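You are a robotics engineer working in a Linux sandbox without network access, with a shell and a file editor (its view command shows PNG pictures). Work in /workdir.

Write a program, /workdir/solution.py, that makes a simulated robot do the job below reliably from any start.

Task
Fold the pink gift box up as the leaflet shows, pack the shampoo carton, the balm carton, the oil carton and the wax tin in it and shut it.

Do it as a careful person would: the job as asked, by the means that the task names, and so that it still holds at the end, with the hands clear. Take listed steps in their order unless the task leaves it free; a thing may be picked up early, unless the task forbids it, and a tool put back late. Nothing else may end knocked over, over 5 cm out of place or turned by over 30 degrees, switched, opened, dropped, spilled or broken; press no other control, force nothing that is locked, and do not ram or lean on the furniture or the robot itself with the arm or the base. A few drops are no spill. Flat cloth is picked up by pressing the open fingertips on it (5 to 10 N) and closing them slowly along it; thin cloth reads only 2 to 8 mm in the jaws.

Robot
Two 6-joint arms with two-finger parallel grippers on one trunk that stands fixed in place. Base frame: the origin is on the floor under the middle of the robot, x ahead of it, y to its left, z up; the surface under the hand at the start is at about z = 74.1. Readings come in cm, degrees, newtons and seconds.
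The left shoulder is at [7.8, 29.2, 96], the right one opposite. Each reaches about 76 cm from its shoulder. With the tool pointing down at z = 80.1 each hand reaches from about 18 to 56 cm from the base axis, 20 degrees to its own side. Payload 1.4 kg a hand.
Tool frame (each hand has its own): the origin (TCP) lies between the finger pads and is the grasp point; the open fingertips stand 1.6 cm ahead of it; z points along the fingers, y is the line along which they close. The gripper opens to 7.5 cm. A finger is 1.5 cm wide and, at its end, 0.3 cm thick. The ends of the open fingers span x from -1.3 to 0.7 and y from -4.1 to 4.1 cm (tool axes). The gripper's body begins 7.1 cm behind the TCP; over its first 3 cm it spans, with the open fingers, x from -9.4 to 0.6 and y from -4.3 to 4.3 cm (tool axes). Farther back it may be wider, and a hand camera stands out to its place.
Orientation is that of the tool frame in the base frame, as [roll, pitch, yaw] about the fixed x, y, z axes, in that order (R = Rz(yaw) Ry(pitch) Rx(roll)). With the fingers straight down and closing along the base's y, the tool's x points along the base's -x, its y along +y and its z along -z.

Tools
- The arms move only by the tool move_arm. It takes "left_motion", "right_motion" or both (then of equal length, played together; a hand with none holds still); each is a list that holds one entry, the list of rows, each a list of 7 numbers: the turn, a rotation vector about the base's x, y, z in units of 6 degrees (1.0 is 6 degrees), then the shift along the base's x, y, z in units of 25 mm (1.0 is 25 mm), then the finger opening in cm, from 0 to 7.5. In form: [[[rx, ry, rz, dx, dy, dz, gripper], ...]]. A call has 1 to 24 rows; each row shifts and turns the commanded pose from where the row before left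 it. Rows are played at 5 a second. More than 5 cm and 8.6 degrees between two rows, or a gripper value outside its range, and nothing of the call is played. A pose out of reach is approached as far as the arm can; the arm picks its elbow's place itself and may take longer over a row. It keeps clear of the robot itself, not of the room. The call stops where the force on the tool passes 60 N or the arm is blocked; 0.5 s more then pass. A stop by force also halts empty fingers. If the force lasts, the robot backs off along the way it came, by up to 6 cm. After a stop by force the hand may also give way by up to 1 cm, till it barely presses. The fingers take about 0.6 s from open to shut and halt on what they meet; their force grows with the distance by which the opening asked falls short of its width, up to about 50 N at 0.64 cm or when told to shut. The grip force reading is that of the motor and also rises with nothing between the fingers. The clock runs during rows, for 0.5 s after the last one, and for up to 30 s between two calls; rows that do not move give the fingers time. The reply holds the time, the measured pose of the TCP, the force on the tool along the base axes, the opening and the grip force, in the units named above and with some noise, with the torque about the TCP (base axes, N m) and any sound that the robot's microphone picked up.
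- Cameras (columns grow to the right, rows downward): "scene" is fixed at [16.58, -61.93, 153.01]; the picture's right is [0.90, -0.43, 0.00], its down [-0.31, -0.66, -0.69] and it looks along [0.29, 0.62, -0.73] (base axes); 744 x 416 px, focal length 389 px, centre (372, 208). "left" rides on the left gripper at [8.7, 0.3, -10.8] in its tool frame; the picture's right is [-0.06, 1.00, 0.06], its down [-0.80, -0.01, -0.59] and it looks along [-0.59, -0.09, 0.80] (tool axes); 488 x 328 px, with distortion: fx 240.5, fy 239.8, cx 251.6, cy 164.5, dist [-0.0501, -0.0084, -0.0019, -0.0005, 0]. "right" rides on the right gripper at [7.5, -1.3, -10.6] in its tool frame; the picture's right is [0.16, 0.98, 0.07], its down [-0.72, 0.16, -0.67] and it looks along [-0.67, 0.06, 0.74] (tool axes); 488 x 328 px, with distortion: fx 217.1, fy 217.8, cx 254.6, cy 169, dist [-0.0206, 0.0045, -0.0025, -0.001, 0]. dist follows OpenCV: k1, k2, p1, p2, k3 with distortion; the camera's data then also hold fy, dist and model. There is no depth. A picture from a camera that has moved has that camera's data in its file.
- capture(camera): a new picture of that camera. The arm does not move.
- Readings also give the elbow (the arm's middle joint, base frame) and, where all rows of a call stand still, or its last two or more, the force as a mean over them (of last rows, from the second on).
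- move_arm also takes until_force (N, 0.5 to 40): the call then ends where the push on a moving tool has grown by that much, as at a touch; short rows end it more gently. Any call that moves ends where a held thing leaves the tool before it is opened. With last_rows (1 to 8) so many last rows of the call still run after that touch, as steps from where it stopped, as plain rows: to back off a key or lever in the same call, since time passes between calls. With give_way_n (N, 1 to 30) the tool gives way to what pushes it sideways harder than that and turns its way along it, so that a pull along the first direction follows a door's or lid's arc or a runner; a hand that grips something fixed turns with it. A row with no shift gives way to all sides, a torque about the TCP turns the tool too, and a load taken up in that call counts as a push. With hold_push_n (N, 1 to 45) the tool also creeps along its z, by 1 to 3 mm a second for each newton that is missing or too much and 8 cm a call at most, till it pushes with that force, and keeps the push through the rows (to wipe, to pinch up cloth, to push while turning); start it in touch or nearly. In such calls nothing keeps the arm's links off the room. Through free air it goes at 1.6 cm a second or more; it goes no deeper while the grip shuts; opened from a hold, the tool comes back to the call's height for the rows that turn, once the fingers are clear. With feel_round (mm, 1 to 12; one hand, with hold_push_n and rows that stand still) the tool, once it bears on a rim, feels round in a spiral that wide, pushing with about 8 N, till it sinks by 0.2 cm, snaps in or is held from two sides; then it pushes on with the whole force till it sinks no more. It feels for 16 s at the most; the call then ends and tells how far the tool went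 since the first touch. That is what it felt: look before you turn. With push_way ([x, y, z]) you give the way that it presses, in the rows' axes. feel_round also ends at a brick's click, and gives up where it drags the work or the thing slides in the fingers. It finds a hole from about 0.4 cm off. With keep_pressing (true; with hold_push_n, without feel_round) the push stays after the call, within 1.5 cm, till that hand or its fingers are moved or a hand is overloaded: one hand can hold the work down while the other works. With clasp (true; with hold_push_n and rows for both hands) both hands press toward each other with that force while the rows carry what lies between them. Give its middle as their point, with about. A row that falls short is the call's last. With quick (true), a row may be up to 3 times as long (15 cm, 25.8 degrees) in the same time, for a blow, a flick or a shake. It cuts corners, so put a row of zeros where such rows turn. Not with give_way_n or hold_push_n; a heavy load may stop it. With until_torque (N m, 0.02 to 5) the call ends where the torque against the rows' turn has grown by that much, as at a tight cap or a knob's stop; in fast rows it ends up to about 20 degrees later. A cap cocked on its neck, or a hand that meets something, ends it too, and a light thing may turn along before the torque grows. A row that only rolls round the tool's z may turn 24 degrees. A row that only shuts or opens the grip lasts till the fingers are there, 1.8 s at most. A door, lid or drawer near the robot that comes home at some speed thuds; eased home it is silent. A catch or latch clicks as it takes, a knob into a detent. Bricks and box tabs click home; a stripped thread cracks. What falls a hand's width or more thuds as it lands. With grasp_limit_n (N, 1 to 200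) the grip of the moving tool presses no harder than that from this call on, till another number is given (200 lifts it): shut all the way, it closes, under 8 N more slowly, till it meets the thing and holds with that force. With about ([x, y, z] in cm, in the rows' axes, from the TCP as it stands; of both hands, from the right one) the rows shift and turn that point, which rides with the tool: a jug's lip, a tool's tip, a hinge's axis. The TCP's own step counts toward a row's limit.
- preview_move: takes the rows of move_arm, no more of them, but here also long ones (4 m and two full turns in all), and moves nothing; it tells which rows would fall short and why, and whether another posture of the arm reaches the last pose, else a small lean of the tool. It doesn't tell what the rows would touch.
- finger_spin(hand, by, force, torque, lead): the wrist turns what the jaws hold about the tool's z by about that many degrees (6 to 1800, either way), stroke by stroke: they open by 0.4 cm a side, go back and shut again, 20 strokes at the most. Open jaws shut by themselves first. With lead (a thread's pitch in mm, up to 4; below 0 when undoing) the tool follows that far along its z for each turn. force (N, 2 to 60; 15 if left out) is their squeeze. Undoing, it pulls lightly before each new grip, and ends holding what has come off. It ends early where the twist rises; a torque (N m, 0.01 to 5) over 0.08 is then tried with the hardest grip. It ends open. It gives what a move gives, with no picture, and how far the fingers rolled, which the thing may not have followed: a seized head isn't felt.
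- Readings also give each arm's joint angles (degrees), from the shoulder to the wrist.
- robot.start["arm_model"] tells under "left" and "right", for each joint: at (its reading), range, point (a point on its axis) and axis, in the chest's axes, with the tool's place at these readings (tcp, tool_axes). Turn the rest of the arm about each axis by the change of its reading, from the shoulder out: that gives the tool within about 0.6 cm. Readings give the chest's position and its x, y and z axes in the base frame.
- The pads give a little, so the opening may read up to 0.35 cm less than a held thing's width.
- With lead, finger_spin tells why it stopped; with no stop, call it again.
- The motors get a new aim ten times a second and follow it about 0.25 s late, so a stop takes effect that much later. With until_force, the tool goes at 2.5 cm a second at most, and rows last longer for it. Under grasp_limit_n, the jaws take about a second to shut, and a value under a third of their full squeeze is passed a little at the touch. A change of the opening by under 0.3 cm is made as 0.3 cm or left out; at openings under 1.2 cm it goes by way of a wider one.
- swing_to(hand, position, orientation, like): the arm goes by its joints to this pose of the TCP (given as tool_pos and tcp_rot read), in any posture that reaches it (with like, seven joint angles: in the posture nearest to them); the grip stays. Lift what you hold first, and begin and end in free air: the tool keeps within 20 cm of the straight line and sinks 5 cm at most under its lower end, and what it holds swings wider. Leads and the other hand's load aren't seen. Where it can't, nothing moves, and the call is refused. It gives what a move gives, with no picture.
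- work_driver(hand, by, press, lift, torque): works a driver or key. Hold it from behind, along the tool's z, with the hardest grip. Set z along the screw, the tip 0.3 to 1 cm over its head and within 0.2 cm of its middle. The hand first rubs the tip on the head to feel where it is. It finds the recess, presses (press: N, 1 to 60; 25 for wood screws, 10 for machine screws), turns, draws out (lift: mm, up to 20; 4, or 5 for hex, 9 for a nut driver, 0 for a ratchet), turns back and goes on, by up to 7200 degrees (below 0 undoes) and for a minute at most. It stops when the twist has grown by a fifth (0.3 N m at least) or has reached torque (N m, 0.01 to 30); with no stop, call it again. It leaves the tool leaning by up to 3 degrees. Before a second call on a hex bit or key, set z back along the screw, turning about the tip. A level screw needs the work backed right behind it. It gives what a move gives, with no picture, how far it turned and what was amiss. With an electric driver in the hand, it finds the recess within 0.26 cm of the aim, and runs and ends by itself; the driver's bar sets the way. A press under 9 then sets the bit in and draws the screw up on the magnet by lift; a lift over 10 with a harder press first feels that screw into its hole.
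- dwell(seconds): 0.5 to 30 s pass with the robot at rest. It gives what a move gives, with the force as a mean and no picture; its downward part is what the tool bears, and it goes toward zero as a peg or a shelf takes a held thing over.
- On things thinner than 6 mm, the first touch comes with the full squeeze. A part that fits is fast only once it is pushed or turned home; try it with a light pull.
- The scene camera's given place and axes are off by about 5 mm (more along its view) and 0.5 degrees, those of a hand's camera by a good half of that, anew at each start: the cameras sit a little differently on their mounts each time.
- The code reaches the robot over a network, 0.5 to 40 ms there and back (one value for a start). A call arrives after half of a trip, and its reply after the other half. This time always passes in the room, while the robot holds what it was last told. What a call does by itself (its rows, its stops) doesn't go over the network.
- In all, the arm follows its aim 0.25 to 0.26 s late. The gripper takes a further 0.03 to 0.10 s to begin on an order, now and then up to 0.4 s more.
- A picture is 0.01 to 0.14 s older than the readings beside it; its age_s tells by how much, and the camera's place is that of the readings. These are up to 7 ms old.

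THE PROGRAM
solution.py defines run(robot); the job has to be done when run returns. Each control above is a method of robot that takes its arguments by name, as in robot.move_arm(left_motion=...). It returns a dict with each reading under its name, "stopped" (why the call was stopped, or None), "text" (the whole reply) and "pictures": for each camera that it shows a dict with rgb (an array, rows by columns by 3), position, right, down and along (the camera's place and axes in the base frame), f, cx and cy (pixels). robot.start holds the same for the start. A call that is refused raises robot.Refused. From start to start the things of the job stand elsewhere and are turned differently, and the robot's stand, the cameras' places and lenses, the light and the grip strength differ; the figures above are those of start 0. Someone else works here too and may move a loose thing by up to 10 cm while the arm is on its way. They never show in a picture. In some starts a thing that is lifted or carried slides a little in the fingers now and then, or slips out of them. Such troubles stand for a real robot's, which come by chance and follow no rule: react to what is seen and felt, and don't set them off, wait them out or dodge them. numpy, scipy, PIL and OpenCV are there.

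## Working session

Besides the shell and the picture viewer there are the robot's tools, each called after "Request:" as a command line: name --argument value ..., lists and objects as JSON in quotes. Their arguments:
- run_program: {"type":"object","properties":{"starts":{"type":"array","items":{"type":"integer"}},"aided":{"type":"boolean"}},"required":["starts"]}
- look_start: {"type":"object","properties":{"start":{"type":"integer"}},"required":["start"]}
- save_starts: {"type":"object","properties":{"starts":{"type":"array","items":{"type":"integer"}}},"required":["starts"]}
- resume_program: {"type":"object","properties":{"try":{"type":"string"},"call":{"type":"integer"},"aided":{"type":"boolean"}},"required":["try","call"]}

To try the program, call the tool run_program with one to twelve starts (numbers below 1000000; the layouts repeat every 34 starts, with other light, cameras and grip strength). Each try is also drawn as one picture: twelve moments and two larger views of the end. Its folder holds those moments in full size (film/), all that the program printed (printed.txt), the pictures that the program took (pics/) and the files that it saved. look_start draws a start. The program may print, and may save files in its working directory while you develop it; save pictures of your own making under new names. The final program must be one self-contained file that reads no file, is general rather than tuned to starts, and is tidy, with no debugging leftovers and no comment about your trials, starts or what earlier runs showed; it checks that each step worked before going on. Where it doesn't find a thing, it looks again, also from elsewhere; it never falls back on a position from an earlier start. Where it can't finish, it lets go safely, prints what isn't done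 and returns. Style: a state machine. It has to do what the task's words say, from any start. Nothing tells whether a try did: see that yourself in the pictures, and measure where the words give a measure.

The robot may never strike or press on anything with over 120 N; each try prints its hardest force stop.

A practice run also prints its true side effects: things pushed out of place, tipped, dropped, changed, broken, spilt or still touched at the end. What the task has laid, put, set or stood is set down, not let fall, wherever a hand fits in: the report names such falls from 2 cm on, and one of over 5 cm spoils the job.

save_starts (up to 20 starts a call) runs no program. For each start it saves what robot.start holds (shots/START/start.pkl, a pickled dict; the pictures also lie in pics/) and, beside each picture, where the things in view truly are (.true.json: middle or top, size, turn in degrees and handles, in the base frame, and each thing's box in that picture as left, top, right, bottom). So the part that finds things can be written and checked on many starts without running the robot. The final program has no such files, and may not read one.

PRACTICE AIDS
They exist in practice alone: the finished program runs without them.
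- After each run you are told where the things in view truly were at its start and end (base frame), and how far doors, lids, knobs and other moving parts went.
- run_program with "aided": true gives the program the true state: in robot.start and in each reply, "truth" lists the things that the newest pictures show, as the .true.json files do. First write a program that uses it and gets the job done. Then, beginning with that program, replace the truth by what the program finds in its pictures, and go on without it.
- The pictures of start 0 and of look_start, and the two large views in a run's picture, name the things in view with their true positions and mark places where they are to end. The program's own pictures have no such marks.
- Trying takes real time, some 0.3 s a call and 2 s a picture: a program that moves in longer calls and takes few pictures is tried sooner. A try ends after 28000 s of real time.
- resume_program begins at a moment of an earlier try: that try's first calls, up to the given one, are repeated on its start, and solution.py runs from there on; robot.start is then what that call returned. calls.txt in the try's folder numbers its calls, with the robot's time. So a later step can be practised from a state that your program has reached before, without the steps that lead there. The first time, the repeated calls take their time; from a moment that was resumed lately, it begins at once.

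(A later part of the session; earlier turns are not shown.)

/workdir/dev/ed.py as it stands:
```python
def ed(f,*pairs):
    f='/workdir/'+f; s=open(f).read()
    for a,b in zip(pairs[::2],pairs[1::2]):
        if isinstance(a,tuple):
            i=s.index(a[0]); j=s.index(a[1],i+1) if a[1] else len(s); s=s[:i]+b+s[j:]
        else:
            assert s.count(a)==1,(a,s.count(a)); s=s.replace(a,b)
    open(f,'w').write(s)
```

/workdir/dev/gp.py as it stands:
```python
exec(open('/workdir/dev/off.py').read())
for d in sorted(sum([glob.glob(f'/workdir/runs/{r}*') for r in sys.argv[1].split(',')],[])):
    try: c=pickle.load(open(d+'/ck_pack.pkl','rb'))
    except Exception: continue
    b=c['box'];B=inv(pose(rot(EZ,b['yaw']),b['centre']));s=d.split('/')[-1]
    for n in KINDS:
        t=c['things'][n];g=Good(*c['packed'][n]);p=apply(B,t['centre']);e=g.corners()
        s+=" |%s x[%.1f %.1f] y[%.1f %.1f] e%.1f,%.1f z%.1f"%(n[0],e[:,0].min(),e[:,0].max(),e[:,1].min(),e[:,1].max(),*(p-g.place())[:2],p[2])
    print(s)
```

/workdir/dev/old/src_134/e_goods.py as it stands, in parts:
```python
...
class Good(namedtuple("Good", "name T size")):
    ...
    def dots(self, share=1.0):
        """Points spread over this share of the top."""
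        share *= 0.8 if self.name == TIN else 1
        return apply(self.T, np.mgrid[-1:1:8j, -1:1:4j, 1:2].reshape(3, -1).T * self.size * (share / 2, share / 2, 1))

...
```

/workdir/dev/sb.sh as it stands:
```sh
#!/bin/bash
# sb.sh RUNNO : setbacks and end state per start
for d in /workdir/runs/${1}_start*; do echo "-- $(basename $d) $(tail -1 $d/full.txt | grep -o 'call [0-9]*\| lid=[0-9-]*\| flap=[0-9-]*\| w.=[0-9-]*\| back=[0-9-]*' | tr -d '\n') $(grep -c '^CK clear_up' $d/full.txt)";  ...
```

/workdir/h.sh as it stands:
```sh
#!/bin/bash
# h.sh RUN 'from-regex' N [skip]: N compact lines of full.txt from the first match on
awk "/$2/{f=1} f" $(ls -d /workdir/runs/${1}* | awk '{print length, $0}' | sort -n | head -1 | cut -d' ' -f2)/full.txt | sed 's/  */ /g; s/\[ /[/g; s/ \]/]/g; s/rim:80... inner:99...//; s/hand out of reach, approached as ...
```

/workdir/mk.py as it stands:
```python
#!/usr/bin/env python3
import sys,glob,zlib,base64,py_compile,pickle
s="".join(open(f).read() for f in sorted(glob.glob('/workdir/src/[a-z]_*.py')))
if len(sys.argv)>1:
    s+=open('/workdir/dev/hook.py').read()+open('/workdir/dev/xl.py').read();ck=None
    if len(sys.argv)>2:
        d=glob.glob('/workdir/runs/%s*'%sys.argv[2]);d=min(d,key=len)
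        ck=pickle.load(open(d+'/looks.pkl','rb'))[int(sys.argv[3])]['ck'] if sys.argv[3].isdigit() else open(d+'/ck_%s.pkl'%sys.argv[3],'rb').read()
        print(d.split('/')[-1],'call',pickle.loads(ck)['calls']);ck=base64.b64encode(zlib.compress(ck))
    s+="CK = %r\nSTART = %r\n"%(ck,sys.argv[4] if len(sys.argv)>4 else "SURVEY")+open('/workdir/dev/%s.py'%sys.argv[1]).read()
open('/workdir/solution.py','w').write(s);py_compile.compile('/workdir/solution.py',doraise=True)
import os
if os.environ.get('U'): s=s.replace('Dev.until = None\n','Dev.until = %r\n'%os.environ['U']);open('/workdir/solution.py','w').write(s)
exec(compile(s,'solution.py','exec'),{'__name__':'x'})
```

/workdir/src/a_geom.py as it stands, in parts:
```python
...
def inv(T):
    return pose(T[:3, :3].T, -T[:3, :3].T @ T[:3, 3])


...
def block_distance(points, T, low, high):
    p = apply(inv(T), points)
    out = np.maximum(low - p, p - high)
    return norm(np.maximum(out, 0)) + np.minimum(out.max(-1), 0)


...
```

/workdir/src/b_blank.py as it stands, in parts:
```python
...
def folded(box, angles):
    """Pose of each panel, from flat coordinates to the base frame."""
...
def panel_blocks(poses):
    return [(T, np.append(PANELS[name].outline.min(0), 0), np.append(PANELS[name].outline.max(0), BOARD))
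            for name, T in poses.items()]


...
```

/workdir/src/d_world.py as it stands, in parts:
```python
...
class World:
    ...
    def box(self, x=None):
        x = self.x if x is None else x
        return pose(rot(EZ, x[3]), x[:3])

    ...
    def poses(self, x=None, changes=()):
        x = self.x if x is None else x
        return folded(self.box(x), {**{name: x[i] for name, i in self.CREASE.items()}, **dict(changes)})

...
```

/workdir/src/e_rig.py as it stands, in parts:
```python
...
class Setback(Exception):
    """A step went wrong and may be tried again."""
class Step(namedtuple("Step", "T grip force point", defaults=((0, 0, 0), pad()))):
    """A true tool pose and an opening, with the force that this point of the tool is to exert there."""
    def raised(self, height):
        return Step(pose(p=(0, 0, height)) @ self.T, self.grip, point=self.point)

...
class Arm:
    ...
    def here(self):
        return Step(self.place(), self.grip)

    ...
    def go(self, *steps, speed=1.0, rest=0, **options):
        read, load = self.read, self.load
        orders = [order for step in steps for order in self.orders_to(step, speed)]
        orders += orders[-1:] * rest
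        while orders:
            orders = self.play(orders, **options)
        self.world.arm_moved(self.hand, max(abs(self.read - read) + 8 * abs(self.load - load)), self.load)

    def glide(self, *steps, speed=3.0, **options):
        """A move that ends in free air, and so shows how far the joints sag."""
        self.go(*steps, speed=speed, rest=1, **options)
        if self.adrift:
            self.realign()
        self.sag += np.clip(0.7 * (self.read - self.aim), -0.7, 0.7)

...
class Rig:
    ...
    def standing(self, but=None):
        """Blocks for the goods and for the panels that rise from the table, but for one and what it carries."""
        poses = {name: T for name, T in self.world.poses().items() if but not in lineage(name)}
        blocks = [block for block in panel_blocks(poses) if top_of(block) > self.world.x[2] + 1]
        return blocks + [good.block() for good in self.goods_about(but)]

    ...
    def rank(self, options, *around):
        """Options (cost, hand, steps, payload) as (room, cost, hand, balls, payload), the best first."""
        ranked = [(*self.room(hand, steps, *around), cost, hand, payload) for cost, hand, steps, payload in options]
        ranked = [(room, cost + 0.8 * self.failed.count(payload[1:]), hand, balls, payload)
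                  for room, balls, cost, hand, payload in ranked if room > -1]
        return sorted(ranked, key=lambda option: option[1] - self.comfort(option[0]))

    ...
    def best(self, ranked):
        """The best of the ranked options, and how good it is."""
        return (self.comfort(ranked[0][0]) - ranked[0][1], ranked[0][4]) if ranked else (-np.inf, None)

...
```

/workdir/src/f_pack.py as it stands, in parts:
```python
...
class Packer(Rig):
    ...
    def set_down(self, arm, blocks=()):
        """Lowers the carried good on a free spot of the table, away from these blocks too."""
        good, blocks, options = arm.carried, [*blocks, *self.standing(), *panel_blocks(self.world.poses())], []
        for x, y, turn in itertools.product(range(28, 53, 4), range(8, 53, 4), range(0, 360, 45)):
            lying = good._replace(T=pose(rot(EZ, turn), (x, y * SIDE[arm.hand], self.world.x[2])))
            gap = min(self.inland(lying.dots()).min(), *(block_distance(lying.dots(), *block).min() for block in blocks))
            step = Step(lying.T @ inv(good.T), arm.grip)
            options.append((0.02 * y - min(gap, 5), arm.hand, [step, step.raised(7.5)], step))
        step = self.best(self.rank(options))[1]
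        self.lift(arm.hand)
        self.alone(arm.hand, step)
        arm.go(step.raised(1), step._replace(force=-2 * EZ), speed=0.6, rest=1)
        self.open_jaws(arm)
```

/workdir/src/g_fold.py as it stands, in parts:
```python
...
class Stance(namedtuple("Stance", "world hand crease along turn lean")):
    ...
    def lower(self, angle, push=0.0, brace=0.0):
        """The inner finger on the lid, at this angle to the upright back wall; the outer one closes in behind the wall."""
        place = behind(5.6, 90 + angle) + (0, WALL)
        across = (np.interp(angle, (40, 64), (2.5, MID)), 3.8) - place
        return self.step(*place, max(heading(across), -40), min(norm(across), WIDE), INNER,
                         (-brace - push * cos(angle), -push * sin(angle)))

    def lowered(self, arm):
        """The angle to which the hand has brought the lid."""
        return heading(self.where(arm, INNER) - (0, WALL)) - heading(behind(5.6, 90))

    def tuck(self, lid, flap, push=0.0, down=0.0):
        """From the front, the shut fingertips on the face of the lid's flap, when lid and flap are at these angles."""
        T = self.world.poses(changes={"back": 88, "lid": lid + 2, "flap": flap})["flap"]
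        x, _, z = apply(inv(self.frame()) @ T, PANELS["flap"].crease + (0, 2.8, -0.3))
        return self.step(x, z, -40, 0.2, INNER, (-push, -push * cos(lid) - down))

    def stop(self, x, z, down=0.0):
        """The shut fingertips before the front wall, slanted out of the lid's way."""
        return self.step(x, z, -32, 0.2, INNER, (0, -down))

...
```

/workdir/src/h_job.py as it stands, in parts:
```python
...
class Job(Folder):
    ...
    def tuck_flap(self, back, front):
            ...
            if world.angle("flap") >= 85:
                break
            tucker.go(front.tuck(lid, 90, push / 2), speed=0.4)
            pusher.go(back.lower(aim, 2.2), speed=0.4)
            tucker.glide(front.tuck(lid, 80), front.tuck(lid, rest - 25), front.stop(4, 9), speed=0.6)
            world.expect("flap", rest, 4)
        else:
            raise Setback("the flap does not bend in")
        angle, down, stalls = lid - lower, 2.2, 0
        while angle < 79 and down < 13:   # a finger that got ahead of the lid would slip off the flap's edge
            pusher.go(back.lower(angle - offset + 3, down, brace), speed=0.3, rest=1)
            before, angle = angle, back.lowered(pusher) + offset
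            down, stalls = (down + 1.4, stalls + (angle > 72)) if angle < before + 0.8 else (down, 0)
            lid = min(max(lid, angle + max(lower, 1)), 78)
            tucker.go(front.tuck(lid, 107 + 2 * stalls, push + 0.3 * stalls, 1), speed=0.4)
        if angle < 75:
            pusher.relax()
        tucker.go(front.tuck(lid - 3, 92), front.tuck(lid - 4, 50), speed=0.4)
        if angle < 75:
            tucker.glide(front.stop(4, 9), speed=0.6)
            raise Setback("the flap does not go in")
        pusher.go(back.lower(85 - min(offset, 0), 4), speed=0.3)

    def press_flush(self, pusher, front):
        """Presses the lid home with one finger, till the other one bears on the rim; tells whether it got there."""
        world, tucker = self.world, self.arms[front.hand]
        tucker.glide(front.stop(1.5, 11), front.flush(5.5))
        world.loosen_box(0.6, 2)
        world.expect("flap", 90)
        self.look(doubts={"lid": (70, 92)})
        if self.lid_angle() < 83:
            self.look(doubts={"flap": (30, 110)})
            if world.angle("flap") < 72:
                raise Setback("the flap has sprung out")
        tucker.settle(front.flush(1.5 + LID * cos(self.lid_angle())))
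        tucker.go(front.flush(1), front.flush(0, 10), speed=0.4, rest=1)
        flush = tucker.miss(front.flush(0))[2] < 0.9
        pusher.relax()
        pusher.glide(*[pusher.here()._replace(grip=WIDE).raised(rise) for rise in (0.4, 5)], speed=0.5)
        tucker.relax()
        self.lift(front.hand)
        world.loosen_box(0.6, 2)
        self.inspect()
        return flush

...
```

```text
truly, at the end (base frame, cm): pink gift box middle [41.6, -8.0, 73.4], turned 1.0 degrees; pink gift box wall top middle [41.8, -15.9, 78.1], turned to 80.9 degrees (shut 90.0, open 0.0); pink gift box front wall middle [41.8, -16.2, 75.7], turned to 89.5 degrees (shut 90.0, open 0.0); pink gift box inner wall middle [41.8, -15.5, 75.9], turned to 98.1 degrees (shut 90.0, open 0.0); pink gift box left side middle [32.5, -8.2, 75.7], turned to 89.7 degrees (shut 90.0, open 0.0); pink gift box left lid wing middle [33.0, -7.8, 75.9], turned to 93.5 degrees (shut 90.0, open 0.0); pink gift box lid middle [41.6, -7.3, 77.8], turned to 94.9 degrees (shut 90.0, open 0.0); pink gift box right side middle [50.8, -7.9, 75.7], turned to 89.7 degrees (shut 90.0, open 0.0); pink gift box back wall middle [41.5, 0.2, 75.7], turned to 87.5 degrees (shut 90.0, open 0.0)
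truly, parts that move: pink gift box left lid wing turns from 90 (shut) to 0 (open) degrees: 0 at the start, 0 to 172 on the way, 93.5 at the end; pink gift box left back ear turns from 90 (shut) to 0 (open) degrees: 0 at the start, -30.8 to 172 on the way, 89.4 at the end; pink gift box lid turns from 90 (shut) to 0 (open) degrees: 0 at the start, -0.1 to 95 on the way, 94.9 at the end; pink gift box lid flap turns from 90 (shut) to 0 (open) degrees: 0 at the start, 0 to 120.1 on the way, 84.8 at the end; pink gift box left front ear turns from 90 (shut) to 0 (open) degrees: -0 at the start, -30.5 to 172 on the way, 89.6 at the end; pink gift box left side turns from 90 (shut) to 0 (open) degrees: 0 at the start, 0 to 149.5 on the way, 89.7 at the end; pink gift box back wall turns from 90 (shut) to 0 (open) degrees: -0 at the start, -0.6 to 90.5 on the way, 87.5 at the end; pink gift box front wall turns from 90 (shut) to 0 (open) degrees: -0 at the start, -0.1 to 90.7 on the way, 89.5 at the end

start 56: the program ran to its end; ended at 1854 s after 957 calls; force stops 0; side effects: none; picture: runs/134_start56/film.png
truly, at the start (base frame, cm): pink gift box middle [44.0, 9.3, 73.6], turned 171.0 degrees; shampoo carton middle [48.3, 35.1, 74.5], turned -117.0 degrees; pink gift box inside top [44.0, 9.2, 73.8], turned 171.0 degrees; balm carton middle [55.4, -33.6, 74.6], turned -74.0 degrees; oil carton middle [41.0, -29.2, 74.5], turned -90.0 degrees; wax tin middle [35.9, 39.0, 74.6], turned 158.0 degrees; pink gift box right front ear middle [34.3, 21.7, 73.6], turned to -0.0 degrees (shut 90.0, open 0.0); pink gift box right side middle [32.6, 11.1, 73.6], turned to -0.0 degrees (shut 90.0, open 0.0); pink gift box front wall middle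 [45.6, 19.7, 73.6], turned to -0.0 degrees (shut 90.0, open 0.0); pink gift box wall top middle [46.0, 22.4, 73.6], turned to -0.0 degrees (shut 90.0, open 0.0); pink gift box inner wall middle [46.4, 25.0, 73.6], turned to -0.0 degrees (shut 90.0, open 0.0); pink gift box right lid wing middle [30.4, -9.7, 73.6], turned to 0.0 degrees (shut 90.0, open 0.0); pink gift box right back ear middle [31.0, 0.7, 73.6], turned to 0.0 degrees (shut 90.0, open 0.0); pink gift box back wall middle [42.4, -1.1, 73.6], turned to -0.0 degrees (shut 90.0, open 0.0); pink gift box lid middle [40.9, -11.0, 73.6], turned to -0.0 degrees (shut 90.0, open 0.0); pink gift box left front ear middle [57.0, 18.2, 73.6], turned to -0.0 degrees (shut 90.0, open 0.0)
truly, at the end (base frame, cm): pink gift box middle [32.3, -40.3, 81.7], turned -123.0 degrees; shampoo carton middle [48.3, 35.1, 74.5], turned -117.0 degrees; balm carton middle [55.4, -33.6, 74.6], turned -73.0 degrees; oil carton middle [46.6, -50.1, 74.8], turned 141.0 degrees; wax tin middle [39.8, 43.1, 74.6], turned 108.0 degrees; pink gift box wall top middle [32.1, -40.1, 90.9], turned to 77.6 degrees (shut 90.0, open 0.0); pink gift box front wall middle [30.2, -38.9, 89.9], turned to 89.5 degrees (shut 90.0, open 0.0); pink gift box left side middle [38.9, -33.6, 83.0], turned to 88.7 degrees (shut 90.0, open 0.0); upper dryer shell middle [-2.2, 80.5, 75.3], turned -136.0 degrees; pink gift box right side middle [29.0, -49.1, 83.0], turned to 88.6 degrees (shut 90.0, open 0.0); parts rest middle [-6.0, 60.0, 74.9], turned -2.0 degrees; front grille middle [-7.6, 60.1, 76.7], turned 1.0 degrees; pink gift box left back ear middle [41.1, -38.1, 76.5], turned to 91.8 degrees (shut 90.0, open 0.0); pink gift box right back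 ear middle [33.9, -49.1, 76.7], turned to 95.2 degrees (shut 90.0, open 0.0); pink gift box back wall middle [38.0, -43.9, 74.2], turned to 41.5 degrees (shut 90.0, open 0.0); heater coil middle [-15.1, 60.3, 76.4], turned 108.0 degrees
truly, parts that move: pink gift box right front ear turns from 90 (shut) to 0 (open) degrees: -0 at the start, -3.9 to 172 on the way, 89.7 at the end; pink gift box right side turns from 90 (shut) to 0 (open) degrees: -0 at the start, -0 to 143.5 on the way, 88.6 at the end; pink gift box front wall turns from 90 (shut) to 0 (open) degrees: -0 at the start, -0.1 to 90.9 on the way, 89.5 at the end; pink gift box wall top turns from 90 (shut) to 0 (open) degrees: -0 at the start, -0.2 to 86.1 on the way, 77.6 at the end; pink gift box inner wall turns from 90 (shut) to 0 (open) degrees: -0 at the start, -0 to 111 on the way, 101.3 at the end; pink gift box right lid wing turns from 90 (shut) to 0 (open) degrees: 0 at the start, 0 to 0 on the way, 0 at the end; pink gift box right back ear turns from 90 (shut) to 0 (open) degrees: 0 at the start, -14.1 to 172 on the way, 95.2 at the end; pink gift box back wall turns from 90 (shut) to 0 (open) degrees: -0 at the start, -0.6 to 83.4 on the way, 41.5 at the end

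start 57: the program ran to its end; ended at 1570 s after 1063 calls; force stops 0; side effects: none; picture: runs/134_start57/film.png
truly, at the start (base frame, cm): pink gift box middle [48.4, -10.6, 74.4], turned -14.0 degrees; shampoo carton middle [42.6, -39.4, 75.3], turned -98.0 degrees; pink gift box inside top [48.4, -10.4, 74.5], turned -14.0 degrees; balm carton middle [41.4, 43.5, 75.3], turned -115.0 degrees; oil carton middle [53.3, -38.1, 75.3], turned 148.0 degrees; wax tin middle [42.1, 29.6, 75.2], turned 28.0 degrees; pink gift box left front ear middle [34.5, -18.1, 74.4], turned to -0.0 degrees (shut 90.0, open 0.0); pink gift box left back ear middle [39.9, 2.5, 74.4], turned to 0.0 degrees (shut 90.0, open 0.0); pink gift box left lid wing middle [43.4, 12.2, 74.4], turned to 0.0 degrees (shut 90.0, open 0.0); pink gift box wall top middle [45.1, -23.4, 74.4], turned to -0.0 degrees (shut 90.0, open 0.0); pink gift box inner wall middle [44.4, -25.9, 74.4], turned to 0.0 degrees (shut 90.0, open 0.0); pink gift box front wall middle [45.7, -20.8, 74.4], turned to -0.0 degrees (shut 90.0, open 0.0); pink gift box left side middle [37.2, -7.7, 74.4], turned to 0.0 degrees (shut 90.0, open 0.0); pink gift box back wall middle [51.0, -0.4, 74.4], turned to -0.0 degrees (shut 90.0, open 0.0); pink gift box lid middle [53.5, 9.3, 74.4], turned to 0.0 degrees (shut 90.0, open 0.0); pink gift box right front ear middle [56.8, -23.8, 74.4], turned to -0.0 degrees (shut 90.0, open 0.0)
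truly, at the end (base frame, cm): pink gift box wall top middle [47.8, -16.1, 79.1], turned to 84.8 degrees (shut 90.0, open 0.0); pink gift box front wall middle [47.8, -16.4, 76.7], turned to 89.4 degrees (shut 90.0, open 0.0); pink gift box inner wall middle [47.7, -15.7, 76.8], turned to 94.6 degrees (shut 90.0, open 0.0); pink gift box left side middle [37.9, -9.2, 76.7], turned to 89.7 degrees (shut 90.0, open 0.0); pink gift box left lid wing middle [38.4, -8.7, 76.9], turned to 95.0 degrees (shut 90.0, open 0.0); pink gift box lid middle [46.9, -7.6, 78.7], turned to 94.9 degrees (shut 90.0, open 0.0); pink gift box right side middle [56.1, -7.4, 76.7], turned to 89.7 degrees (shut 90.0, open 0.0); pink gift box back wall middle [46.1, -0.1, 76.7], turned to 87.5 degrees (shut 90.0, open 0.0)
truly, parts that move: pink gift box left front ear turns from 90 (shut) to 0 (open) degrees: -0 at the start, -25.9 to 172 on the way, 89.6 at the end; pink gift box left back ear turns from 90 (shut) to 0 (open) degrees: 0 at the start, -26.1 to 172 on the way, 89.4 at the end; pink gift box left lid wing turns from 90 (shut) to 0 (open) degrees: 0 at the start, 0 to 172 on the way, 95 at the end; pink gift box wall top turns from 90 (shut) to 0 (open) degrees: -0 at the start, -0.2 to 112.6 on the way, 84.8 at the end; pink gift box inner wall turns from 90 (shut) to 0 (open) degrees: 0 at the start, 0 to 110.4 on the way, 94.6 at the end; pink gift box front wall turns from 90 (shut) to 0 (open) degrees: -0 at the start, -0.1 to 91 on the way, 89.4 at the end; pink gift box left side turns from 90 (shut) to 0 (open) degrees: 0 at the start, 0 to 148.2 on the way, 89.7 at the end; pink gift box back wall turns from 90 (shut) to 0 (open) degrees: -0 at the start, -0.8 to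 90.7 on the way, 87.5 at the end

start 58: the program ran to its end; ended at 1681 s after 1162 calls; force stops 0; side effects: none; picture: runs/134_start58/film.png
truly, at the start (base frame, cm): pink gift box middle [43.6, -4.5, 74.6], turned 24.0 degrees; shampoo carton middle [43.4, 33.5, 75.6], turned 152.0 degrees; pink gift box inside top [43.5, -4.3, 74.7], turned 24.0 degrees; balm carton middle [63.0, -29.8, 75.5], turned -172.0 degrees; oil carton middle [41.0, -28.5, 75.6], turned -159.0 degrees; wax tin middle [59.5, 31.9, 75.6], turned 79.0 degrees; pink gift box lid middle [35.3, 14.3, 74.6], turned to -0.0 degrees (shut 90.0, open 0.0); pink gift box left lid wing middle [25.5, 10.3, 74.6], turned to 0.0 degrees (shut 90.0, open 0.0); pink gift box lid flap middle [31.4, 23.0, 74.6], turned to 0.0 degrees (shut 90.0, open 0.0); pink gift box left side middle [33.0, -9.2, 74.6], turned to 0.0 degrees (shut 90.0, open 0.0); pink gift box back wall middle [39.3, 5.1, 74.6], turned to -0.0 degrees (shut 90.0, open 0.0); pink gift box left back ear middle [28.8, 0.4, 74.6], turned to 0.0 degrees (shut 90.0, open 0.0); pink gift box left front ear middle [37.4, -19.0, 74.6], turned to -0.0 degrees (shut 90.0, open 0.0); pink gift box right lid wing middle [44.7, 18.8, 74.6], turned to 0.0 degrees (shut 90.0, open 0.0); pink gift box right back ear middle [49.8, 9.7, 74.6], turned to 0.0 degrees (shut 90.0, open 0.0); pink gift box front wall middle [47.8, -14.1, 74.6], turned to -0.0 degrees (shut 90.0, open 0.0)
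truly, at the end (base frame, cm): pink gift box wall top middle [42.6, -16.7, 79.3], turned to 79.5 degrees (shut 90.0, open 0.0); pink gift box front wall middle [42.6, -17.1, 76.9], turned to 89.5 degrees (shut 90.0, open 0.0); pink gift box inner wall middle [42.6, -16.3, 77.1], turned to 99.5 degrees (shut 90.0, open 0.0); pink gift box lid flap middle [42.6, -16.0, 77.4], turned to 89.6 degrees (shut 90.0, open 0.0); pink gift box left lid wing middle [34.0, -8.6, 77.5], turned to 93.1 degrees (shut 90.0, open 0.0); pink gift box left side middle [33.5, -8.8, 76.9], turned to 90.0 degrees (shut 90.0, open 0.0); pink gift box lid middle [42.7, -8.3, 79.3], turned to 90.5 degrees (shut 90.0, open 0.0); pink gift box right side middle [51.8, -9.0, 76.9], turned to 89.1 degrees (shut 90.0, open 0.0); pink gift box back wall middle [42.7, -0.7, 76.9], turned to 89.5 degrees (shut 90.0, open 0.0)
truly, parts that move: pink gift box lid turns from 90 (shut) to 0 (open) degrees: -0 at the start, -0.1 to 90.5 on the way, 90.5 at the end; pink gift box left lid wing turns from 90 (shut) to 0 (open) degrees: 0 at the start, 0 to 172 on the way, 93.1 at the end; pink gift box lid flap turns from 90 (shut) to 0 (open) degrees: 0 at the start, 0 to 116 on the way, 89.6 at the end; pink gift box left side turns from 90 (shut) to 0 (open) degrees: 0 at the start, 0 to 150.6 on the way, 90 at the end; pink gift box back wall turns from 90 (shut) to 0 (open) degrees: -0 at the start, -0.6 to 90.6 on the way, 89.5 at the end; pink gift box left back ear turns from 90 (shut) to 0 (open) degrees: 0 at the start, -35.1 to 172 on the way, 89.8 at the end; pink gift box left front ear turns from 90 (shut) to 0 (open) degrees: -0 at the start, -34.7 to 172 on the way, 89.6 at the end; pink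 gift box right lid wing turns from 90 (shut) to 0 (open) degrees: 0 at the start, 0 to 172 on the way, 93.4 at the end

start 59: the program ran to its end; ended at 1631 s after 1183 calls; force stops 0; side effects: none; picture: runs/134_start59/film.png
truly, at the start (base frame, cm): pink gift box middle [39.8, -5.1, 74.2], turned 8.0 degrees; shampoo carton middle [55.7, -33.9, 75.2], turned -102.0 degrees; pink gift box inside top [39.8, -5.0, 74.4], turned 8.0 degrees; balm carton middle [29.6, -35.8, 75.2], turned 55.0 degrees; oil carton middle [48.1, 43.0, 75.2], turned -130.0 degrees; wax tin middle [37.6, 29.6, 75.2], turned -136.0 degrees; pink gift box left front ear middle [29.9, -17.4, 74.2], turned to 0.0 degrees (shut 90.0, open 0.0); pink gift box left side middle [28.4, -6.8, 74.2], turned to -0.0 degrees (shut 90.0, open 0.0); pink gift box left lid wing middle [26.5, 14.0, 74.2], turned to 0.0 degrees (shut 90.0, open 0.0); pink gift box front wall middle [41.3, -15.6, 74.2], turned to 0.0 degrees (shut 90.0, open 0.0); pink gift box lid middle [37.0, 15.2, 74.2], turned to -0.0 degrees (shut 90.0, open 0.0); pink gift box wall top middle [41.7, -18.2, 74.2], turned to 0.0 degrees (shut 90.0, open 0.0); pink gift box inner wall middle [42.0, -20.8, 74.2], turned to 0.0 degrees (shut 90.0, open 0.0); pink gift box left back ear middle [27.0, 3.6, 74.2], turned to 0.0 degrees (shut 90.0, open 0.0); pink gift box back wall middle [38.4, 5.3, 74.2], turned to -0.0 degrees (shut 90.0, open 0.0); pink gift box lid flap middle [35.6, 24.6, 74.2], turned to -0.0 degrees (shut 90.0, open 0.0)
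truly, at the end (base frame, cm): pink gift box middle [40.0, -9.5, 74.2], turned -1.0 degrees; pink gift box inside top [40.0, -9.3, 74.4], turned -1.0 degrees; pink gift box wall top middle [39.9, -17.4, 79.0], turned to 85.6 degrees (shut 90.0, open 0.0); pink gift box front wall middle [39.9, -17.7, 76.6], turned to 89.4 degrees (shut 90.0, open 0.0); pink gift box inner wall middle [39.9, -17.0, 76.7], turned to 93.5 degrees (shut 90.0, open 0.0); pink gift box left side middle [30.8, -9.4, 76.6], turned to 89.8 degrees (shut 90.0, open 0.0); pink gift box left lid wing middle [31.2, -8.9, 76.8], turned to 87.8 degrees (shut 90.0, open 0.0); pink gift box lid middle [40.0, -8.8, 78.6], turned to 95.0 degrees (shut 90.0, open 0.0); pink gift box right side middle [49.1, -9.6, 76.6], turned to 89.7 degrees (shut 90.0, open 0.0); pink gift box back wall middle [40.0, -1.2, 76.6], turned to 87.5 degrees (shut 90.0, open 0.0)
truly, parts that move: pink gift box left front ear turns from 90 (shut) to 0 (open) degrees: 0 at the start, -31 to 172 on the way, 89.6 at the end; pink gift box left side turns from 90 (shut) to 0 (open) degrees: -0 at the start, -0 to 149.4 on the way, 89.8 at the end; pink gift box left lid wing turns from 90 (shut) to 0 (open) degrees: 0 at the start, 0 to 172 on the way, 87.8 at the end; pink gift box front wall turns from 90 (shut) to 0 (open) degrees: 0 at the start, -0.1 to 90.9 on the way, 89.4 at the end; pink gift box lid turns from 90 (shut) to 0 (open) degrees: -0 at the start, -0.1 to 95 on the way, 95 at the end; pink gift box wall top turns from 90 (shut) to 0 (open) degrees: 0 at the start, -0.3 to 100.1 on the way, 85.6 at the end; pink gift box inner wall turns from 90 (shut) to 0 (open) degrees: 0 at the start, 0 to 109.1 on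 the way, 93.5 at the end; pink gift box left back ear turns from 90 (shut) to 0 (open) degrees: 0 at the start, -31.2 to 172 on the way, 89.4 at the end

start 60: the program ran to its end; ended at 2299 s after 1602 calls; force stops 1, the hardest at 60 N; side effects: none; picture: runs/134_start60/film.png
truly, at the start (base frame, cm): pink gift box middle [42.6, 0.8, 74.0], turned 26.0 degrees; shampoo carton middle [60.3, 33.0, 75.1], turned 154.0 degrees; pink gift box inside top [42.5, 0.9, 74.2], turned 26.0 degrees; balm carton middle [42.7, -48.5, 74.9], turned -82.0 degrees; oil carton middle [49.0, -38.0, 75.0], turned -32.0 degrees; wax tin middle [36.4, 38.8, 74.9], turned -41.0 degrees; pink gift box left front ear middle [36.9, -13.9, 74.0], turned to -0.0 degrees (shut 90.0, open 0.0); pink gift box left side middle [32.2, -4.2, 74.0], turned to 0.0 degrees (shut 90.0, open 0.0); pink gift box left lid wing middle [24.1, 15.0, 74.0], turned to 0.0 degrees (shut 90.0, open 0.0); pink gift box lid middle [33.7, 19.3, 74.0], turned to 0.0 degrees (shut 90.0, open 0.0); pink gift box back wall middle [38.1, 10.3, 74.0], turned to 0.0 degrees (shut 90.0, open 0.0); pink gift box left back ear middle [27.7, 5.2, 74.0], turned to 0.0 degrees (shut 90.0, open 0.0); pink gift box front wall middle [47.2, -8.7, 74.0], turned to -0.0 degrees (shut 90.0, open 0.0); pink gift box wall top middle [48.3, -11.1, 74.0], turned to 0.0 degrees (shut 90.0, open 0.0); pink gift box lid flap middle [29.6, 27.9, 74.0], turned to 0.0 degrees (shut 90.0, open 0.0); pink gift box inner wall middle [49.5, -13.5, 74.0], turned to 0.0 degrees (shut 90.0, open 0.0)
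truly, at the end (base frame, cm): pink gift box wall top middle [39.2, -17.5, 78.8], turned to 80.0 degrees (shut 90.0, open 0.0); pink gift box front wall middle [39.0, -17.9, 76.4], turned to 89.5 degrees (shut 90.0, open 0.0); pink gift box lid middle [42.2, -9.6, 78.4], turned to 94.9 degrees (shut 90.0, open 0.0); pink gift box left side middle [33.4, -6.9, 76.4], turned to 89.6 degrees (shut 90.0, open 0.0); pink gift box right side middle [50.5, -13.5, 76.4], turned to 89.6 degrees (shut 90.0, open 0.0); pink gift box left lid wing middle [33.9, -6.6, 76.6], turned to 87.8 degrees (shut 90.0, open 0.0); pink gift box back wall middle [44.9, -2.5, 76.4], turned to 87.5 degrees (shut 90.0, open 0.0); pink gift box left back ear middle [38.7, -0.6, 76.4], turned to 89.6 degrees (shut 90.0, open 0.0)
truly, parts that move: pink gift box left front ear turns from 90 (shut) to 0 (open) degrees: -0 at the start, -6.1 to 172 on the way, 89.6 at the end; pink gift box left side turns from 90 (shut) to 0 (open) degrees: 0 at the start, 0 to 127.7 on the way, 89.6 at the end; pink gift box left lid wing turns from 90 (shut) to 0 (open) degrees: 0 at the start, 0 to 172 on the way, 87.8 at the end; pink gift box lid turns from 90 (shut) to 0 (open) degrees: 0 at the start, -0.4 to 94.9 on the way, 94.9 at the end; pink gift box back wall turns from 90 (shut) to 0 (open) degrees: 0 at the start, -0.4 to 90.6 on the way, 87.5 at the end; pink gift box left back ear turns from 90 (shut) to 0 (open) degrees: 0 at the start, -6.2 to 172 on the way, 89.6 at the end; pink gift box front wall turns from 90 (shut) to 0 (open) degrees: -0 at the start, -0.1 to 92.3 on the way, 89.5 at the end; pink gift box wall top turns from 90 (shut) to 0 (open) degrees: 0 at the start, -0.2 to 103.1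 on the way, 80 at the end
```

```bash
cd /workdir; dev/sb.sh 134
```

```text
-- 134_start49 call 1070 w-=98 lid=92 back=89 flap=88 w+=96 1
|b x[-7.2 -3.7] y[-4.6 5.0] z1.3 |s x[-3.7 6.8] y[2.7 8.2] z1.3 |o x[4.8 7.5] y[-5.7 2.4] z1.3 |w x[-2.4 2.8] y[-4.8 0.4] z1.3
-- 134_start50 call 1462 w-=97 lid=95 flap=85 back=88 w+=94 1
1 the card's edge slips off the finger count_slip ['fold_sides', 'crease', 'count_slip']
1 the box has crept away crease ['fold_sides', 'crease']
|b x[-7.5 -4.0] y[-4.5 5.5] z1.3 |s x[-3.7 6.6] y[2.0 6.5] z1.3 |o x[4.4 7.4] y[-6.1 1.9] z1.2 |w x[-2.5 2.6] y[-5.5 -0.4] z1.2
-- 134_start51 call 968 w-=94 lid=93 back=87 flap=87 w+=95 1
|b x[-7.3 -3.4] y[-5.1 5.6] z1.2 |s x[-3.7 6.9] y[2.3 7.2] z1.3 |o x[4.4 7.3] y[-5.6 2.3] z1.2 |w x[-2.3 2.6] y[-4.6 0.3] z1.2
-- 134_start52 call 1151 w-=90 lid=95 flap=85 back=88 w+=96 1
1 the box has crept away crease ['fold_sides', 'crease']
|b x[-7.4 -3.1] y[-5.6 5.1] z1.3 |s x[-3.4 4.0] y[3.0 7.6] z1.3 |o x[4.2 7.2] y[-5.4 2.8] z1.3 |w x[-3.3 1.7] y[-3.8 1.2] z1.3
-- 134_start53 call 1433 back=87 w-=94 lid=94 flap=85 w+=94 1
3 the box has crept away crease ['fold_sides', 'crease']
1 the right arm was stopped after_stop ['pack', 'f', 'pick']
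|b x[-7.8 -4.2] y[-4.5 5.4] z1.3 |s x[-3.8 6.8] y[2.2 7.0] z1.3 |o x[4.5 7.5] y[-5.8 2.1] z1.4 |w x[-1.9 2.8] y[-4.4 0.3] z1.2
-- 134_start54 call 1122 lid=94 w-=89 back=87 flap=85 w+=97 1
2 the right arm was stopped after_stop ['pack', 'f', 'pick']
|b x[-7.1 -3.3] y[-5.0 5.4] z1.2 |s x[-2.8 7.0] y[2.6 6.9] z1.3 |o x[4.9 7.5] y[-5.1 2.5] z1.3 |w x[-1.9 3.0] y[-4.1 0.9] z1.3
-- 134_start55 call 1015 w-=94 lid=95 flap=85 back=88 w+=96 1
|b x[-7.4 -3.6] y[-4.6 6.1] z1.2 |s x[-3.2 7.2] y[2.4 7.0] z1.2 |o x[4.3 7.2] y[-6.1 2.1] z1.3 |w x[-2.4 2.9] y[-4.7 0.7] z1.3
-- 134_start56 call 957 back=42 lid=16 flap=17 0
1 the box has crept away crease ['fold_sides', 'crease']
1 the box has been moved look_again ['fold_tucks', 'take_hold', 'look_again']
1 the wall is not in the jaws drag ['fold_tucks', 'arrange', 'move_box']
1 the box has been moved look_again ['fold_tucks', 'arrange', 'move_box']
3 the right arm fell short after_shortfall ['recover', 'overlook', 'travel']
1 the box has been moved look_again ['fold_tucks', 'arrange', 'move_box']
3 the right arm fell short after_shortfall ['recover', 'overlook', 'travel']
1 the box has been moved look_again ['fold_tucks', 'arrange', 'move_box']
3 the right arm fell short after_shortfall ['recover', 'overlook', 'travel']
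-- 134_start57 call 1063 w-=95 back=88 lid=95 flap=84 w+=97 1
1 the right arm was stopped after_stop ['pack', 'f', 'stow']
|b x[-7.4 -3.6] y[-5.5 5.5] z1.2 |s x[-3.3 6.2] y[2.8 7.0] z1.2 |o x[4.4 7.2] y[-5.6 2.2] z1.2 |w x[-2.3 3.1] y[-4.6 0.8] z1.1
-- 134_start58 call 1162 lid=90 w-=93 flap=90 back=90 w+=93 1
|b x[-7.4 -4.0] y[-4.9 4.9] z1.2 |s x[-3.5 6.4] y[2.6 7.2] z1.3 |o x[4.9 7.9] y[-5.4 2.2] z1.3 |w x[-2.7 2.3] y[-4.5 0.5] z1.3
-- 134_start59 call 1183 w-=88 lid=95 back=88 flap=85 w+=95 1
2 the box has crept away crease ['fold_sides', 'crease']
1 the balm carton is not where it was confirm ['pack', 'f', 'pick']
|b x[-8.0 -4.4] y[-4.5 5.1] z1.3 |s x[-4.5 6.4] y[2.2 7.4] z1.3 |o x[3.7 6.6] y[-6.0 2.2] z1.3 |w x[-2.7 2.5] y[-4.6 0.7] z1.3
-- 134_start60 call 1602 w-=88 lid=95 back=88 flap=85 w+=95 1
1 the card's edge slips off the finger count_slip ['fold_sides', 'crease', 'count_slip']
1 the box has crept away crease ['fold_sides', 'crease']
2 the front wall did not roll over seat_front ['fold_front', 'f', 'seat_front']
1 the card's edge slips off the finger count_slip ['fold_tucks', 'crease', 'count_slip']
1 the left arm was stopped after_stop ['fold_tucks', 'crease', 'f']
1 the card's edge slips off the finger count_slip ['fold_tucks', 'crease', 'count_slip']
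1 the left arm was stopped after_stop ['pack', 'f', 'pick']
|b x[-7.7 -4.2] y[-4.8 5.2] z1.2 |s x[-3.7 7.1] y[2.4 7.5] z1.4 |o x[4.7 7.7] y[-6.1 2.0] z1.3 |w x[-2.5 2.2] y[-4.2 0.6] z1.2
```

```bash
cd /workdir && for s in 55 57 49; do ./h.sh 134_start$s 'bend_flap' 70 | awk '/flap:1[01][0-9]\//{n++} n>=2' | head -22 | cut -c1-80; echo; done; ./h.sh 134_start56 'CK raise_back' 75 | cut -c1-120
```

```text
 look#106 c1032 lrs 0.72 [-0.4 0. 0. -0.2] w-:107/98 flap:106/110
 l [-0. 3.3 7.5] m [-0.1 0.1 -0.] F [1 -3 -4] g6.2/0 back=89 flap=107
 r [-0.1 -6.4 7.8] m [-0.1 -0.1 -0.4] F [0 3 -2] g0.1/0 lid=70
 l [-0.1 3.5 7.2] m [-0.2 0.3 -0.1] F [2 -2 -1] g6.2/0 lid=73 back=86 flap=104
 r [-0.2 -6.4 7.4] m [-0.1 -0. -0.4] F [1 3 -2] g0.1/0 be-=90 lid=75
 l [-0.1 3.4 7.1] m [-0.2 0.3 -0.2] F [0 -2 -2] g6.2/0 
 r [-0.1 -6.5 7.1] m [-0.1 -0. -0.3] F [-1 2 -2] g0.1/0 
 l [-0.1 3.3 6.9] m [-0.2 0.3 -0.2] F [0 -3 -3] g6.2/0 
 r [-0.1 -6.7 6.6] m [-0. -0.1 -0.3] F [-1 1 -2] g0.1/0 lid=78
 l [-0.1 3.2 6.7] m [-0.2 0.3 -0.2] F [0 -3 -3] g6.2/0 
 r [-0.1 -6.7 6.1] m [-0. -0.1 -0.2] F [1 2 -1] g0.1/0 lid=80
 l [-0.2 3.1 6.5] m [-0.3 0.3 -0.2] F [0 -3 0] g6.2/0 flap=102
 r [-0.1 -6.9 5.3] m [-0.1 -0.3 -0.4] F [2 3 -1] g0.1/0 lid=82 flap=100
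 l [-0.3 3.1 6.3] m [-0.4 0.3 -0.2] F [1 -3 -4] g6.2/0 
 r [-0.2 -6.9 5.1] m [-0.1 -0.2 -0.1] F [0 2 -2] g0.1/0 
 l [-0.3 2.9 6.2] m [-0.4 0.1 -0.] F [3 -3 -5] g6.2/0 lid=80 back=89 flap=105
 r [-0.1 -6.9 5.1] m [-0.1 -0.2 -0.1] F [0 3 -2] g0.1/0 
 r [-0.4 -9. 7.3] m [-0.4 -0.1 -0.5] F [1 -1 0] g0.1/0 flap=95
 l [-0.3 2.7 5.4] m [-0.4 0.1 -0.1] F [0 -2 -4] g5.9/1 lid=89 flap=90
 r [-0.3 -7.6 10.5] m [-0.2 0.1 0.] F [1 1 0] g1.8/0 
 look#107 c1054 lrs 0.87 [-0.2 0.1 0. -0.4] w-:107/98 lid:91/90
 r [-0.3 -7.7 6.9] m [-0.2 0.1 -0.1] F [-1 -1 -1] g1.8/0 

CK raise_back c607 t=906 fe+=90 s+=89 front=90 rim=78 inner=101 be+=96 back=42 lid=26 fe-=90 flap=17 s-=89 be-=93 box=39
 cpu 64
== fold_tucks
 pick oil carton Grasp(hand='right', turn=180, lean=0)
 l [6. -28.1 17.5] m [0.1 0.1 0.1] F [1 0 0] g3.0/0 
 r [0.2 36.9 7.4] m [0.1 0.1 -0.2] F [1 0 0] g5.0/0 
 r [0.3 37.4 4.1] m [0. -0. 0.1] F [-1 0 -1] g5.0/0 
 r [0.3 37.4 2.8] m [0.1 0. 0.] F [0 0 0] g5.0/0 
 r [0.2 37.4 0.9] m [-0. -0. -0.] F [0 0 0] g5.0/0 
 r [0.3 37.4 0.7] m [0.1 -0. -0.2] F [0 1 0] g2.6/8 
 r [0.2 36.7 7.4] m [-0.1 0. -0.1] F [-1 1 0] g2.6/8 
 set_down right []
 r [0.2 36.7 7.5] m [-0.1 0. -0.] F [0 0 0] g2.6/8 
 r [10.1 43.7 17.4] m [-0.1 0. 0.] F [1 0 1] g2.6/8 
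 r [-7.8 18.7 19.6] m [-5.4 -2. -4.5] F [2 0 0] g2.6/8 
 r [-2.7 20.4 0.8] m [0.2 -0. 0.1] F [0 -1 -4] g2.6/8 back=34 lid=23 box=38.4,11.4,-174,t0
 r [-2.6 20.5 0.9] m [0.1 0.1 0.1] F [-1 0 -1] g2.6/8 
 r [-2.6 20.5 0.8] m [0.1 0. -0.1] F [-1 -1 -1] g3.7/0 
 r [-2.6 20.6 3.] m [0. 0.1 -0.2] F [5 2 2] g3.7/0 
 r [-2.8 20.5 3.4] m [-0.1 -0. 0.2] F [0 1 0] g1.6/0 
 r [-2.7 20.5 3.4] m [-0.1 -0. 0.2] F [0 0 0] g3.7/0 
 r [-2.5 20.6 22.9] m [0.2 0.2 -0.6] F [0 0 0] g3.7/0 back=39
 look#66 c630 lrs 0.83 [-0.1 -0.2 0.4 359.9] 
 pick oil carton Grasp(hand='right', turn=0, lean=-10)
 r [-7.4 22.1 19.3] m [-7.5 -2.1 -2.] F [5 1 -1] g5.0/0 
 r [-3.2 23.7 4.1] m [-0.1 0. 0.1] F [4 1 1] g5.0/0 
 r [-3.2 23.7 3.7] m [-0.1 0.1 -0.2] F [1 1 0] g5.0/0 
 r [-3.1 23.7 3.7] m [-0.1 0.1 -0.2] F [0 0 0] g5.0/0 
 r [-2.8 23.6 3.] m [0. -0. 0.2] F [1 0 0] g5.0/0 
 r [-2.7 23.6 2.8] m [0.1 0. 0.] F [1 0 0] g5.0/0 
 r [-2.9 23.6 1.3] m [-0.1 -0. 0.3] F [-1 0 0] g5.0/0 
 r [-2.9 23.5 1.1] m [-0.1 -0.1 0.1] F [1 -1 -1] g2.6/6 
 r [-2.4 23.5 18.7] m [-0.1 0.1 0.2] F [0 0 2] g2.6/6 
 set_down right []
 r [-2.4 23.4 18.8] m [-0.1 -0.1 0.1] F [-1 -1 1] g2.6/6 
 r [11.5 46.1 17.5] m [-0.1 -0.2 0.1] F [2 0 1] g2.6/6 
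 r [-3.1 21.7 23.8] m [-3.9 -2. -0.7] F [-4 -1 2] g2.6/6 
 r [0.9 23.8 1.6] m [0.1 0. 0.4] F [1 -1 -4] g2.6/6 back=34 lid=15 box=38.6,8.4,-175,t49
 r [0.9 23.7 1.9] m [-0.1 -0.1 0.3] F [-2 -1 0] g2.6/6 box=38.6,8.6,-175,t47
 r [0.9 23.7 1.8] m [0. -0. -0.1] F [0 -1 0] g3.6/0 box=38.6,8.4,-175,t49
 r [0.9 23.7 4.] m [0.1 0. -0.2] F [-1 0 1] g3.6/0 
 r [0.7 23.7 4.4] m [-0.2 -0. 0.2] F [3 1 1] g1.5/0 
 r [0.7 23.7 4.4] m [-0.1 0. 0.2] F [0 0 0] g3.6/0 
 r [0.7 24. 21.5] m [-0. 0.3 -0.] F [-1 0 2] g3.6/0 
 look#67 c655 lrs 0.14 [-0.1 -17.4 -0.8 360.3] lid:26/14
 r [0. 18.8 17.4] m [0. -0.4 -0.2] F [-1 0 -1] g7.2/0 
 l [-0.1 -3.2 7.4] m [-0.1 -0.2 -0.1] F [0 1 0] g6.0/0 lid=13 box=33.6,-14.5,-161,t36
 look#68 c660 lrs 0.12 [4.9 5. 0.3 346.4] lid:27/13
 look#69 c663 lrs 0.10 [5. 4.9 0.3 346.5] back:15/35 lid:2/13
SETBACK the box has been moved look_again ['fold_tucks', 'take_hold', 'look_again']
 cpu 54
== recover
 l [-0.3 -4. 7.4] m [-0.2 -0.1 -0.] F [-2 2 0] g6.0/0 
 r [-0.4 18.2 17.4] m [0. -0. -0.1] F [-3 1 1] g7.2/0 
 l [-0.4 -4. 7.4] m [-0.1 -0. 0.] F [0 0 0] g7.5/0 
 r [-0.4 18.2 17.4] m [0. -0.1 -0.1] F [-1 -1 0] g7.2/0 
 r [-0.4 18.2 17.3] m [0. -0. -0.] F [0 1 1] g7.2/0 
 l [-0.3 -4.2 7.4] m [0. -0.2 -0.1] F [-1 0 0] g7.5/0 
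 l [2.5 -45.9 17.4] m [-0. 0.1 0.] F [2 -1 -1] g7.5/0 
 r [9.4 25.6 17.4] m [-0. -0. 0.] F [1 0 -1] g7.2/0 
 look#70 c674 lrs 0.48 [0.5 1.9 0.3 358.1] back:-6/35 lid:21/13
 l [-1.6 -29.4 20.5] m [-0.2 0.2 0.1] F [0 0 1] g0.5/0 
 r [7.8 1. 20.3] m [-0.3 0. -0.1] F [1 0 0] g0.5/0 
 l [-5.4 -19.3 15.3] m [0.1 -0.1 -0.1] F [-1 2 0] g0.5/0 
 r [4. 11.4 15.4] m [0. 0.1 0.] F [-2 0 1] g0.5/0 
 look#71 c684 0.00 [0.3 2. 0.3 358.7] back:-6/35 lid:21/13 flap:12/17
 look#72 c687 lrs 0.41 [0.3 2. 0.3 358.8] back:-6/35 lid:20/13 flap:11/17
 cpu 86
== fold_tucks
 drag [39.2 0. 170.]
 r [9.4 21.4 17.4] m [0.1 -0.2 -0.] F [-1 1 0] g0.5/0 
 l [-0.1 -7.8 7.5] m [-0.1 -0. -0.] F [1 -3 0] g3.4/0 
 look#73 c691 ls 0.48 [0.6 1.8 0.3 357.5] back:-5/35 lid:22/13 flap:12/17
 look#74 c693 ls 0.48 [0.6 1.8 0.3 357.4] back:-7/35 lid:25/13 flap:10/17
 l [0. -8.1 5.8] m [0. -0.3 0.] F [-1 4 -1] g3.4/0 box=33.9,-15.6,-161,t36
```

```bash
cd /workdir && for s in 55 57 50 59; do grep -B17 "^CK shut" runs/134_start$s/full.txt | sed 's/  */ /g; s/\[ /[/g; s/ \]/]/g' | grep "=" | cut -c1-80 | head -n -1; echo; done
```

```text
 r [0.1 -6.5 5.1] m [0.1 -0.1 -0.1] F [1 4 0] g0.2/0 flap=109
 r [0.1 -6.4 5.] m [0.1 -0.1 -0.2] F [0 5 -1] g0.2/0 flap=112
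 l [-0.1 3. 6.2] m [-0.4 0.3 0.] F [1 -4 -11] g6.2/0 flap=114
 r [0.1 -6.1 4.8] m [0.1 0.1 -0.4] F [2 4 -1] g0.2/0 flap=120
 r [0. -9.1 7.7] m [0.1 -0.2 -0.1] F [0 -1 0] g0.2/0 lid=94 flap=85 box=41.6,-8.

 r [-0.3 -6.1 5.] m [0.1 0. -0.3] F [-3 4 0] g0.2/0 flap=116
 r [-0.3 -9. 7.7] m [0.1 -0.2 -0.1] F [0 0 0] g0.2/0 back=88 lid=95 flap=85 box=

 l [0.1 3.4 6.4] m [-0.4 0.4 -0.5] F [-2 0 -4] g6.2/0 lid=83 flap=98
 r [-0.2 -7. 5.5] m [-0.1 -0.3 0.2] F [1 2 -2] g0.2/0 lid=86 flap=91 back=87
 l [-0.2 3.3 5.2] m [-0.7 0.5 -1.2] F [0 -1 -2] g6.2/0 lid=93 flap=87
 l [-0.2 3.2 5.] m [-0.7 0.6 -0.5] F [2 -2 -4] g5.9/0 lid=95 flap=85

 r [-0.2 -6.8 6.2] m [0.1 -0.2 -0.1] F [0 2 -1] g0.1/0 lid=80 flap=97
 r [-0.1 -6.9 5.3] m [0.1 -0.2 0.1] F [0 2 -1] g0.1/0 lid=84 flap=93 box=40.7,-9
 l [-0.2 3.3 5.8] m [-0.1 0.5 -0.5] F [-1 -3 -5] g6.2/0 lid=86
 r [0. -9. 8.1] m [0.3 -0.2 0.3] F [-1 0 1] g0.1/0 flap=90
 l [-0.9 2.7 4.9] m [-0.8 0.1 -0.6] F [3 -3 -4] g5.9/0 lid=95 back=88 flap=85 bo
```

```bash
cd /workdir && cat > /tmp/e.py <<'EOF'
exec(open('dev/ed.py').read())
s=open('src/h_job.py').read()
a=s.index('        angle, down, stalls = lid - lower, 2.2, 0'); b=s.index('    def press_flush')
s=s[:a]+'''        angle, down, stalls = lid - lower, 2.2, 0
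        while angle < 79 and down < 13 and (lid < 78 or stalls < 2):
            pusher.go(back.lower(angle - offset + 3, down, brace), speed=0.3, rest=1)
            before, angle = angle, back.lowered(pusher) + offset
            stalls = stalls + 1 if 72 < angle < before + 0.8 else 0
            down = max(down + np.interp(angle - before, (0.6, 1.5, 2.5, 4), (1.4, 0, 0, -1.4)), 2.2)
            lid = np.clip(angle + max(lower, 1), lid, 78)   # farther ahead of the lid, the finger would slip off the flap's edge
            tucker.go(front.tuck(lid, 107 + 2 * stalls, push + 0.3 * stalls, 1), speed=0.4)
        entered = angle >= 75
        pusher.go(back.lower(angle - offset + 2, min(down, 4)) if entered else pusher.here(), speed=0.5)
        tucker.go(front.tuck(lid - 2, 92), front.tuck(lid - 4, 50), speed=0.4)
        if not entered:
            tucker.glide(front.stop(4, 9), speed=0.6)
            raise Setback("the flap does not go in")
        pusher.go(back.lower(84 - offset, 2.2), speed=0.3)

'''+s[b:]
open('src/h_job.py','w').write(s)
ed('src/f_pack.py',
'''        good, blocks, options = arm.carried, [*blocks, *self.standing(), *panel_blocks(self.world.poses())], []
''','''        good, blocks, options = arm.carried, [*blocks, *self.standing()], []
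        blank = panel_blocks(folded(self.world.box(), {}))
''',
'''            step = Step(lying.T @ inv(good.T), arm.grip)
            options.append((0.02 * y - min(gap, 5), arm.hand, [step, step.raised(7.5)], step))
        step = self.best(self.rank(options))[1]
''','''            away = min(block_distance(lying.dots(), *block).min() for block in blank)
            step = Step(lying.T @ inv(good.T), arm.grip)
            options.append((0.02 * y - min(gap, away, 5) - 0.1 * min(away, 12), arm.hand, [step, step.raised(7.5)], step))
        step = self.best(self.rank(options, self.standing()) or self.rank(options))[1]
''')
EOF
python3 /tmp/e.py; grep -n "def dots" -A6 src/e_goods.py; ./mk.py x1 134_start56 raise_back TUCKS
```

```text
25:    def dots(self, share=1.0):
26-        """Points spread over this share of the top."""
27-        share *= 0.8 if self.name == TIN else 1
28-        return apply(self.T, np.mgrid[-1:1:8j, -1:1:4j, 1:2].reshape(3, -1).T * self.size * (share / 2, share / 2, 1))
29-
30-    def place(self):
31-        return self.T[:3, 3]
134_start56 call 607
```

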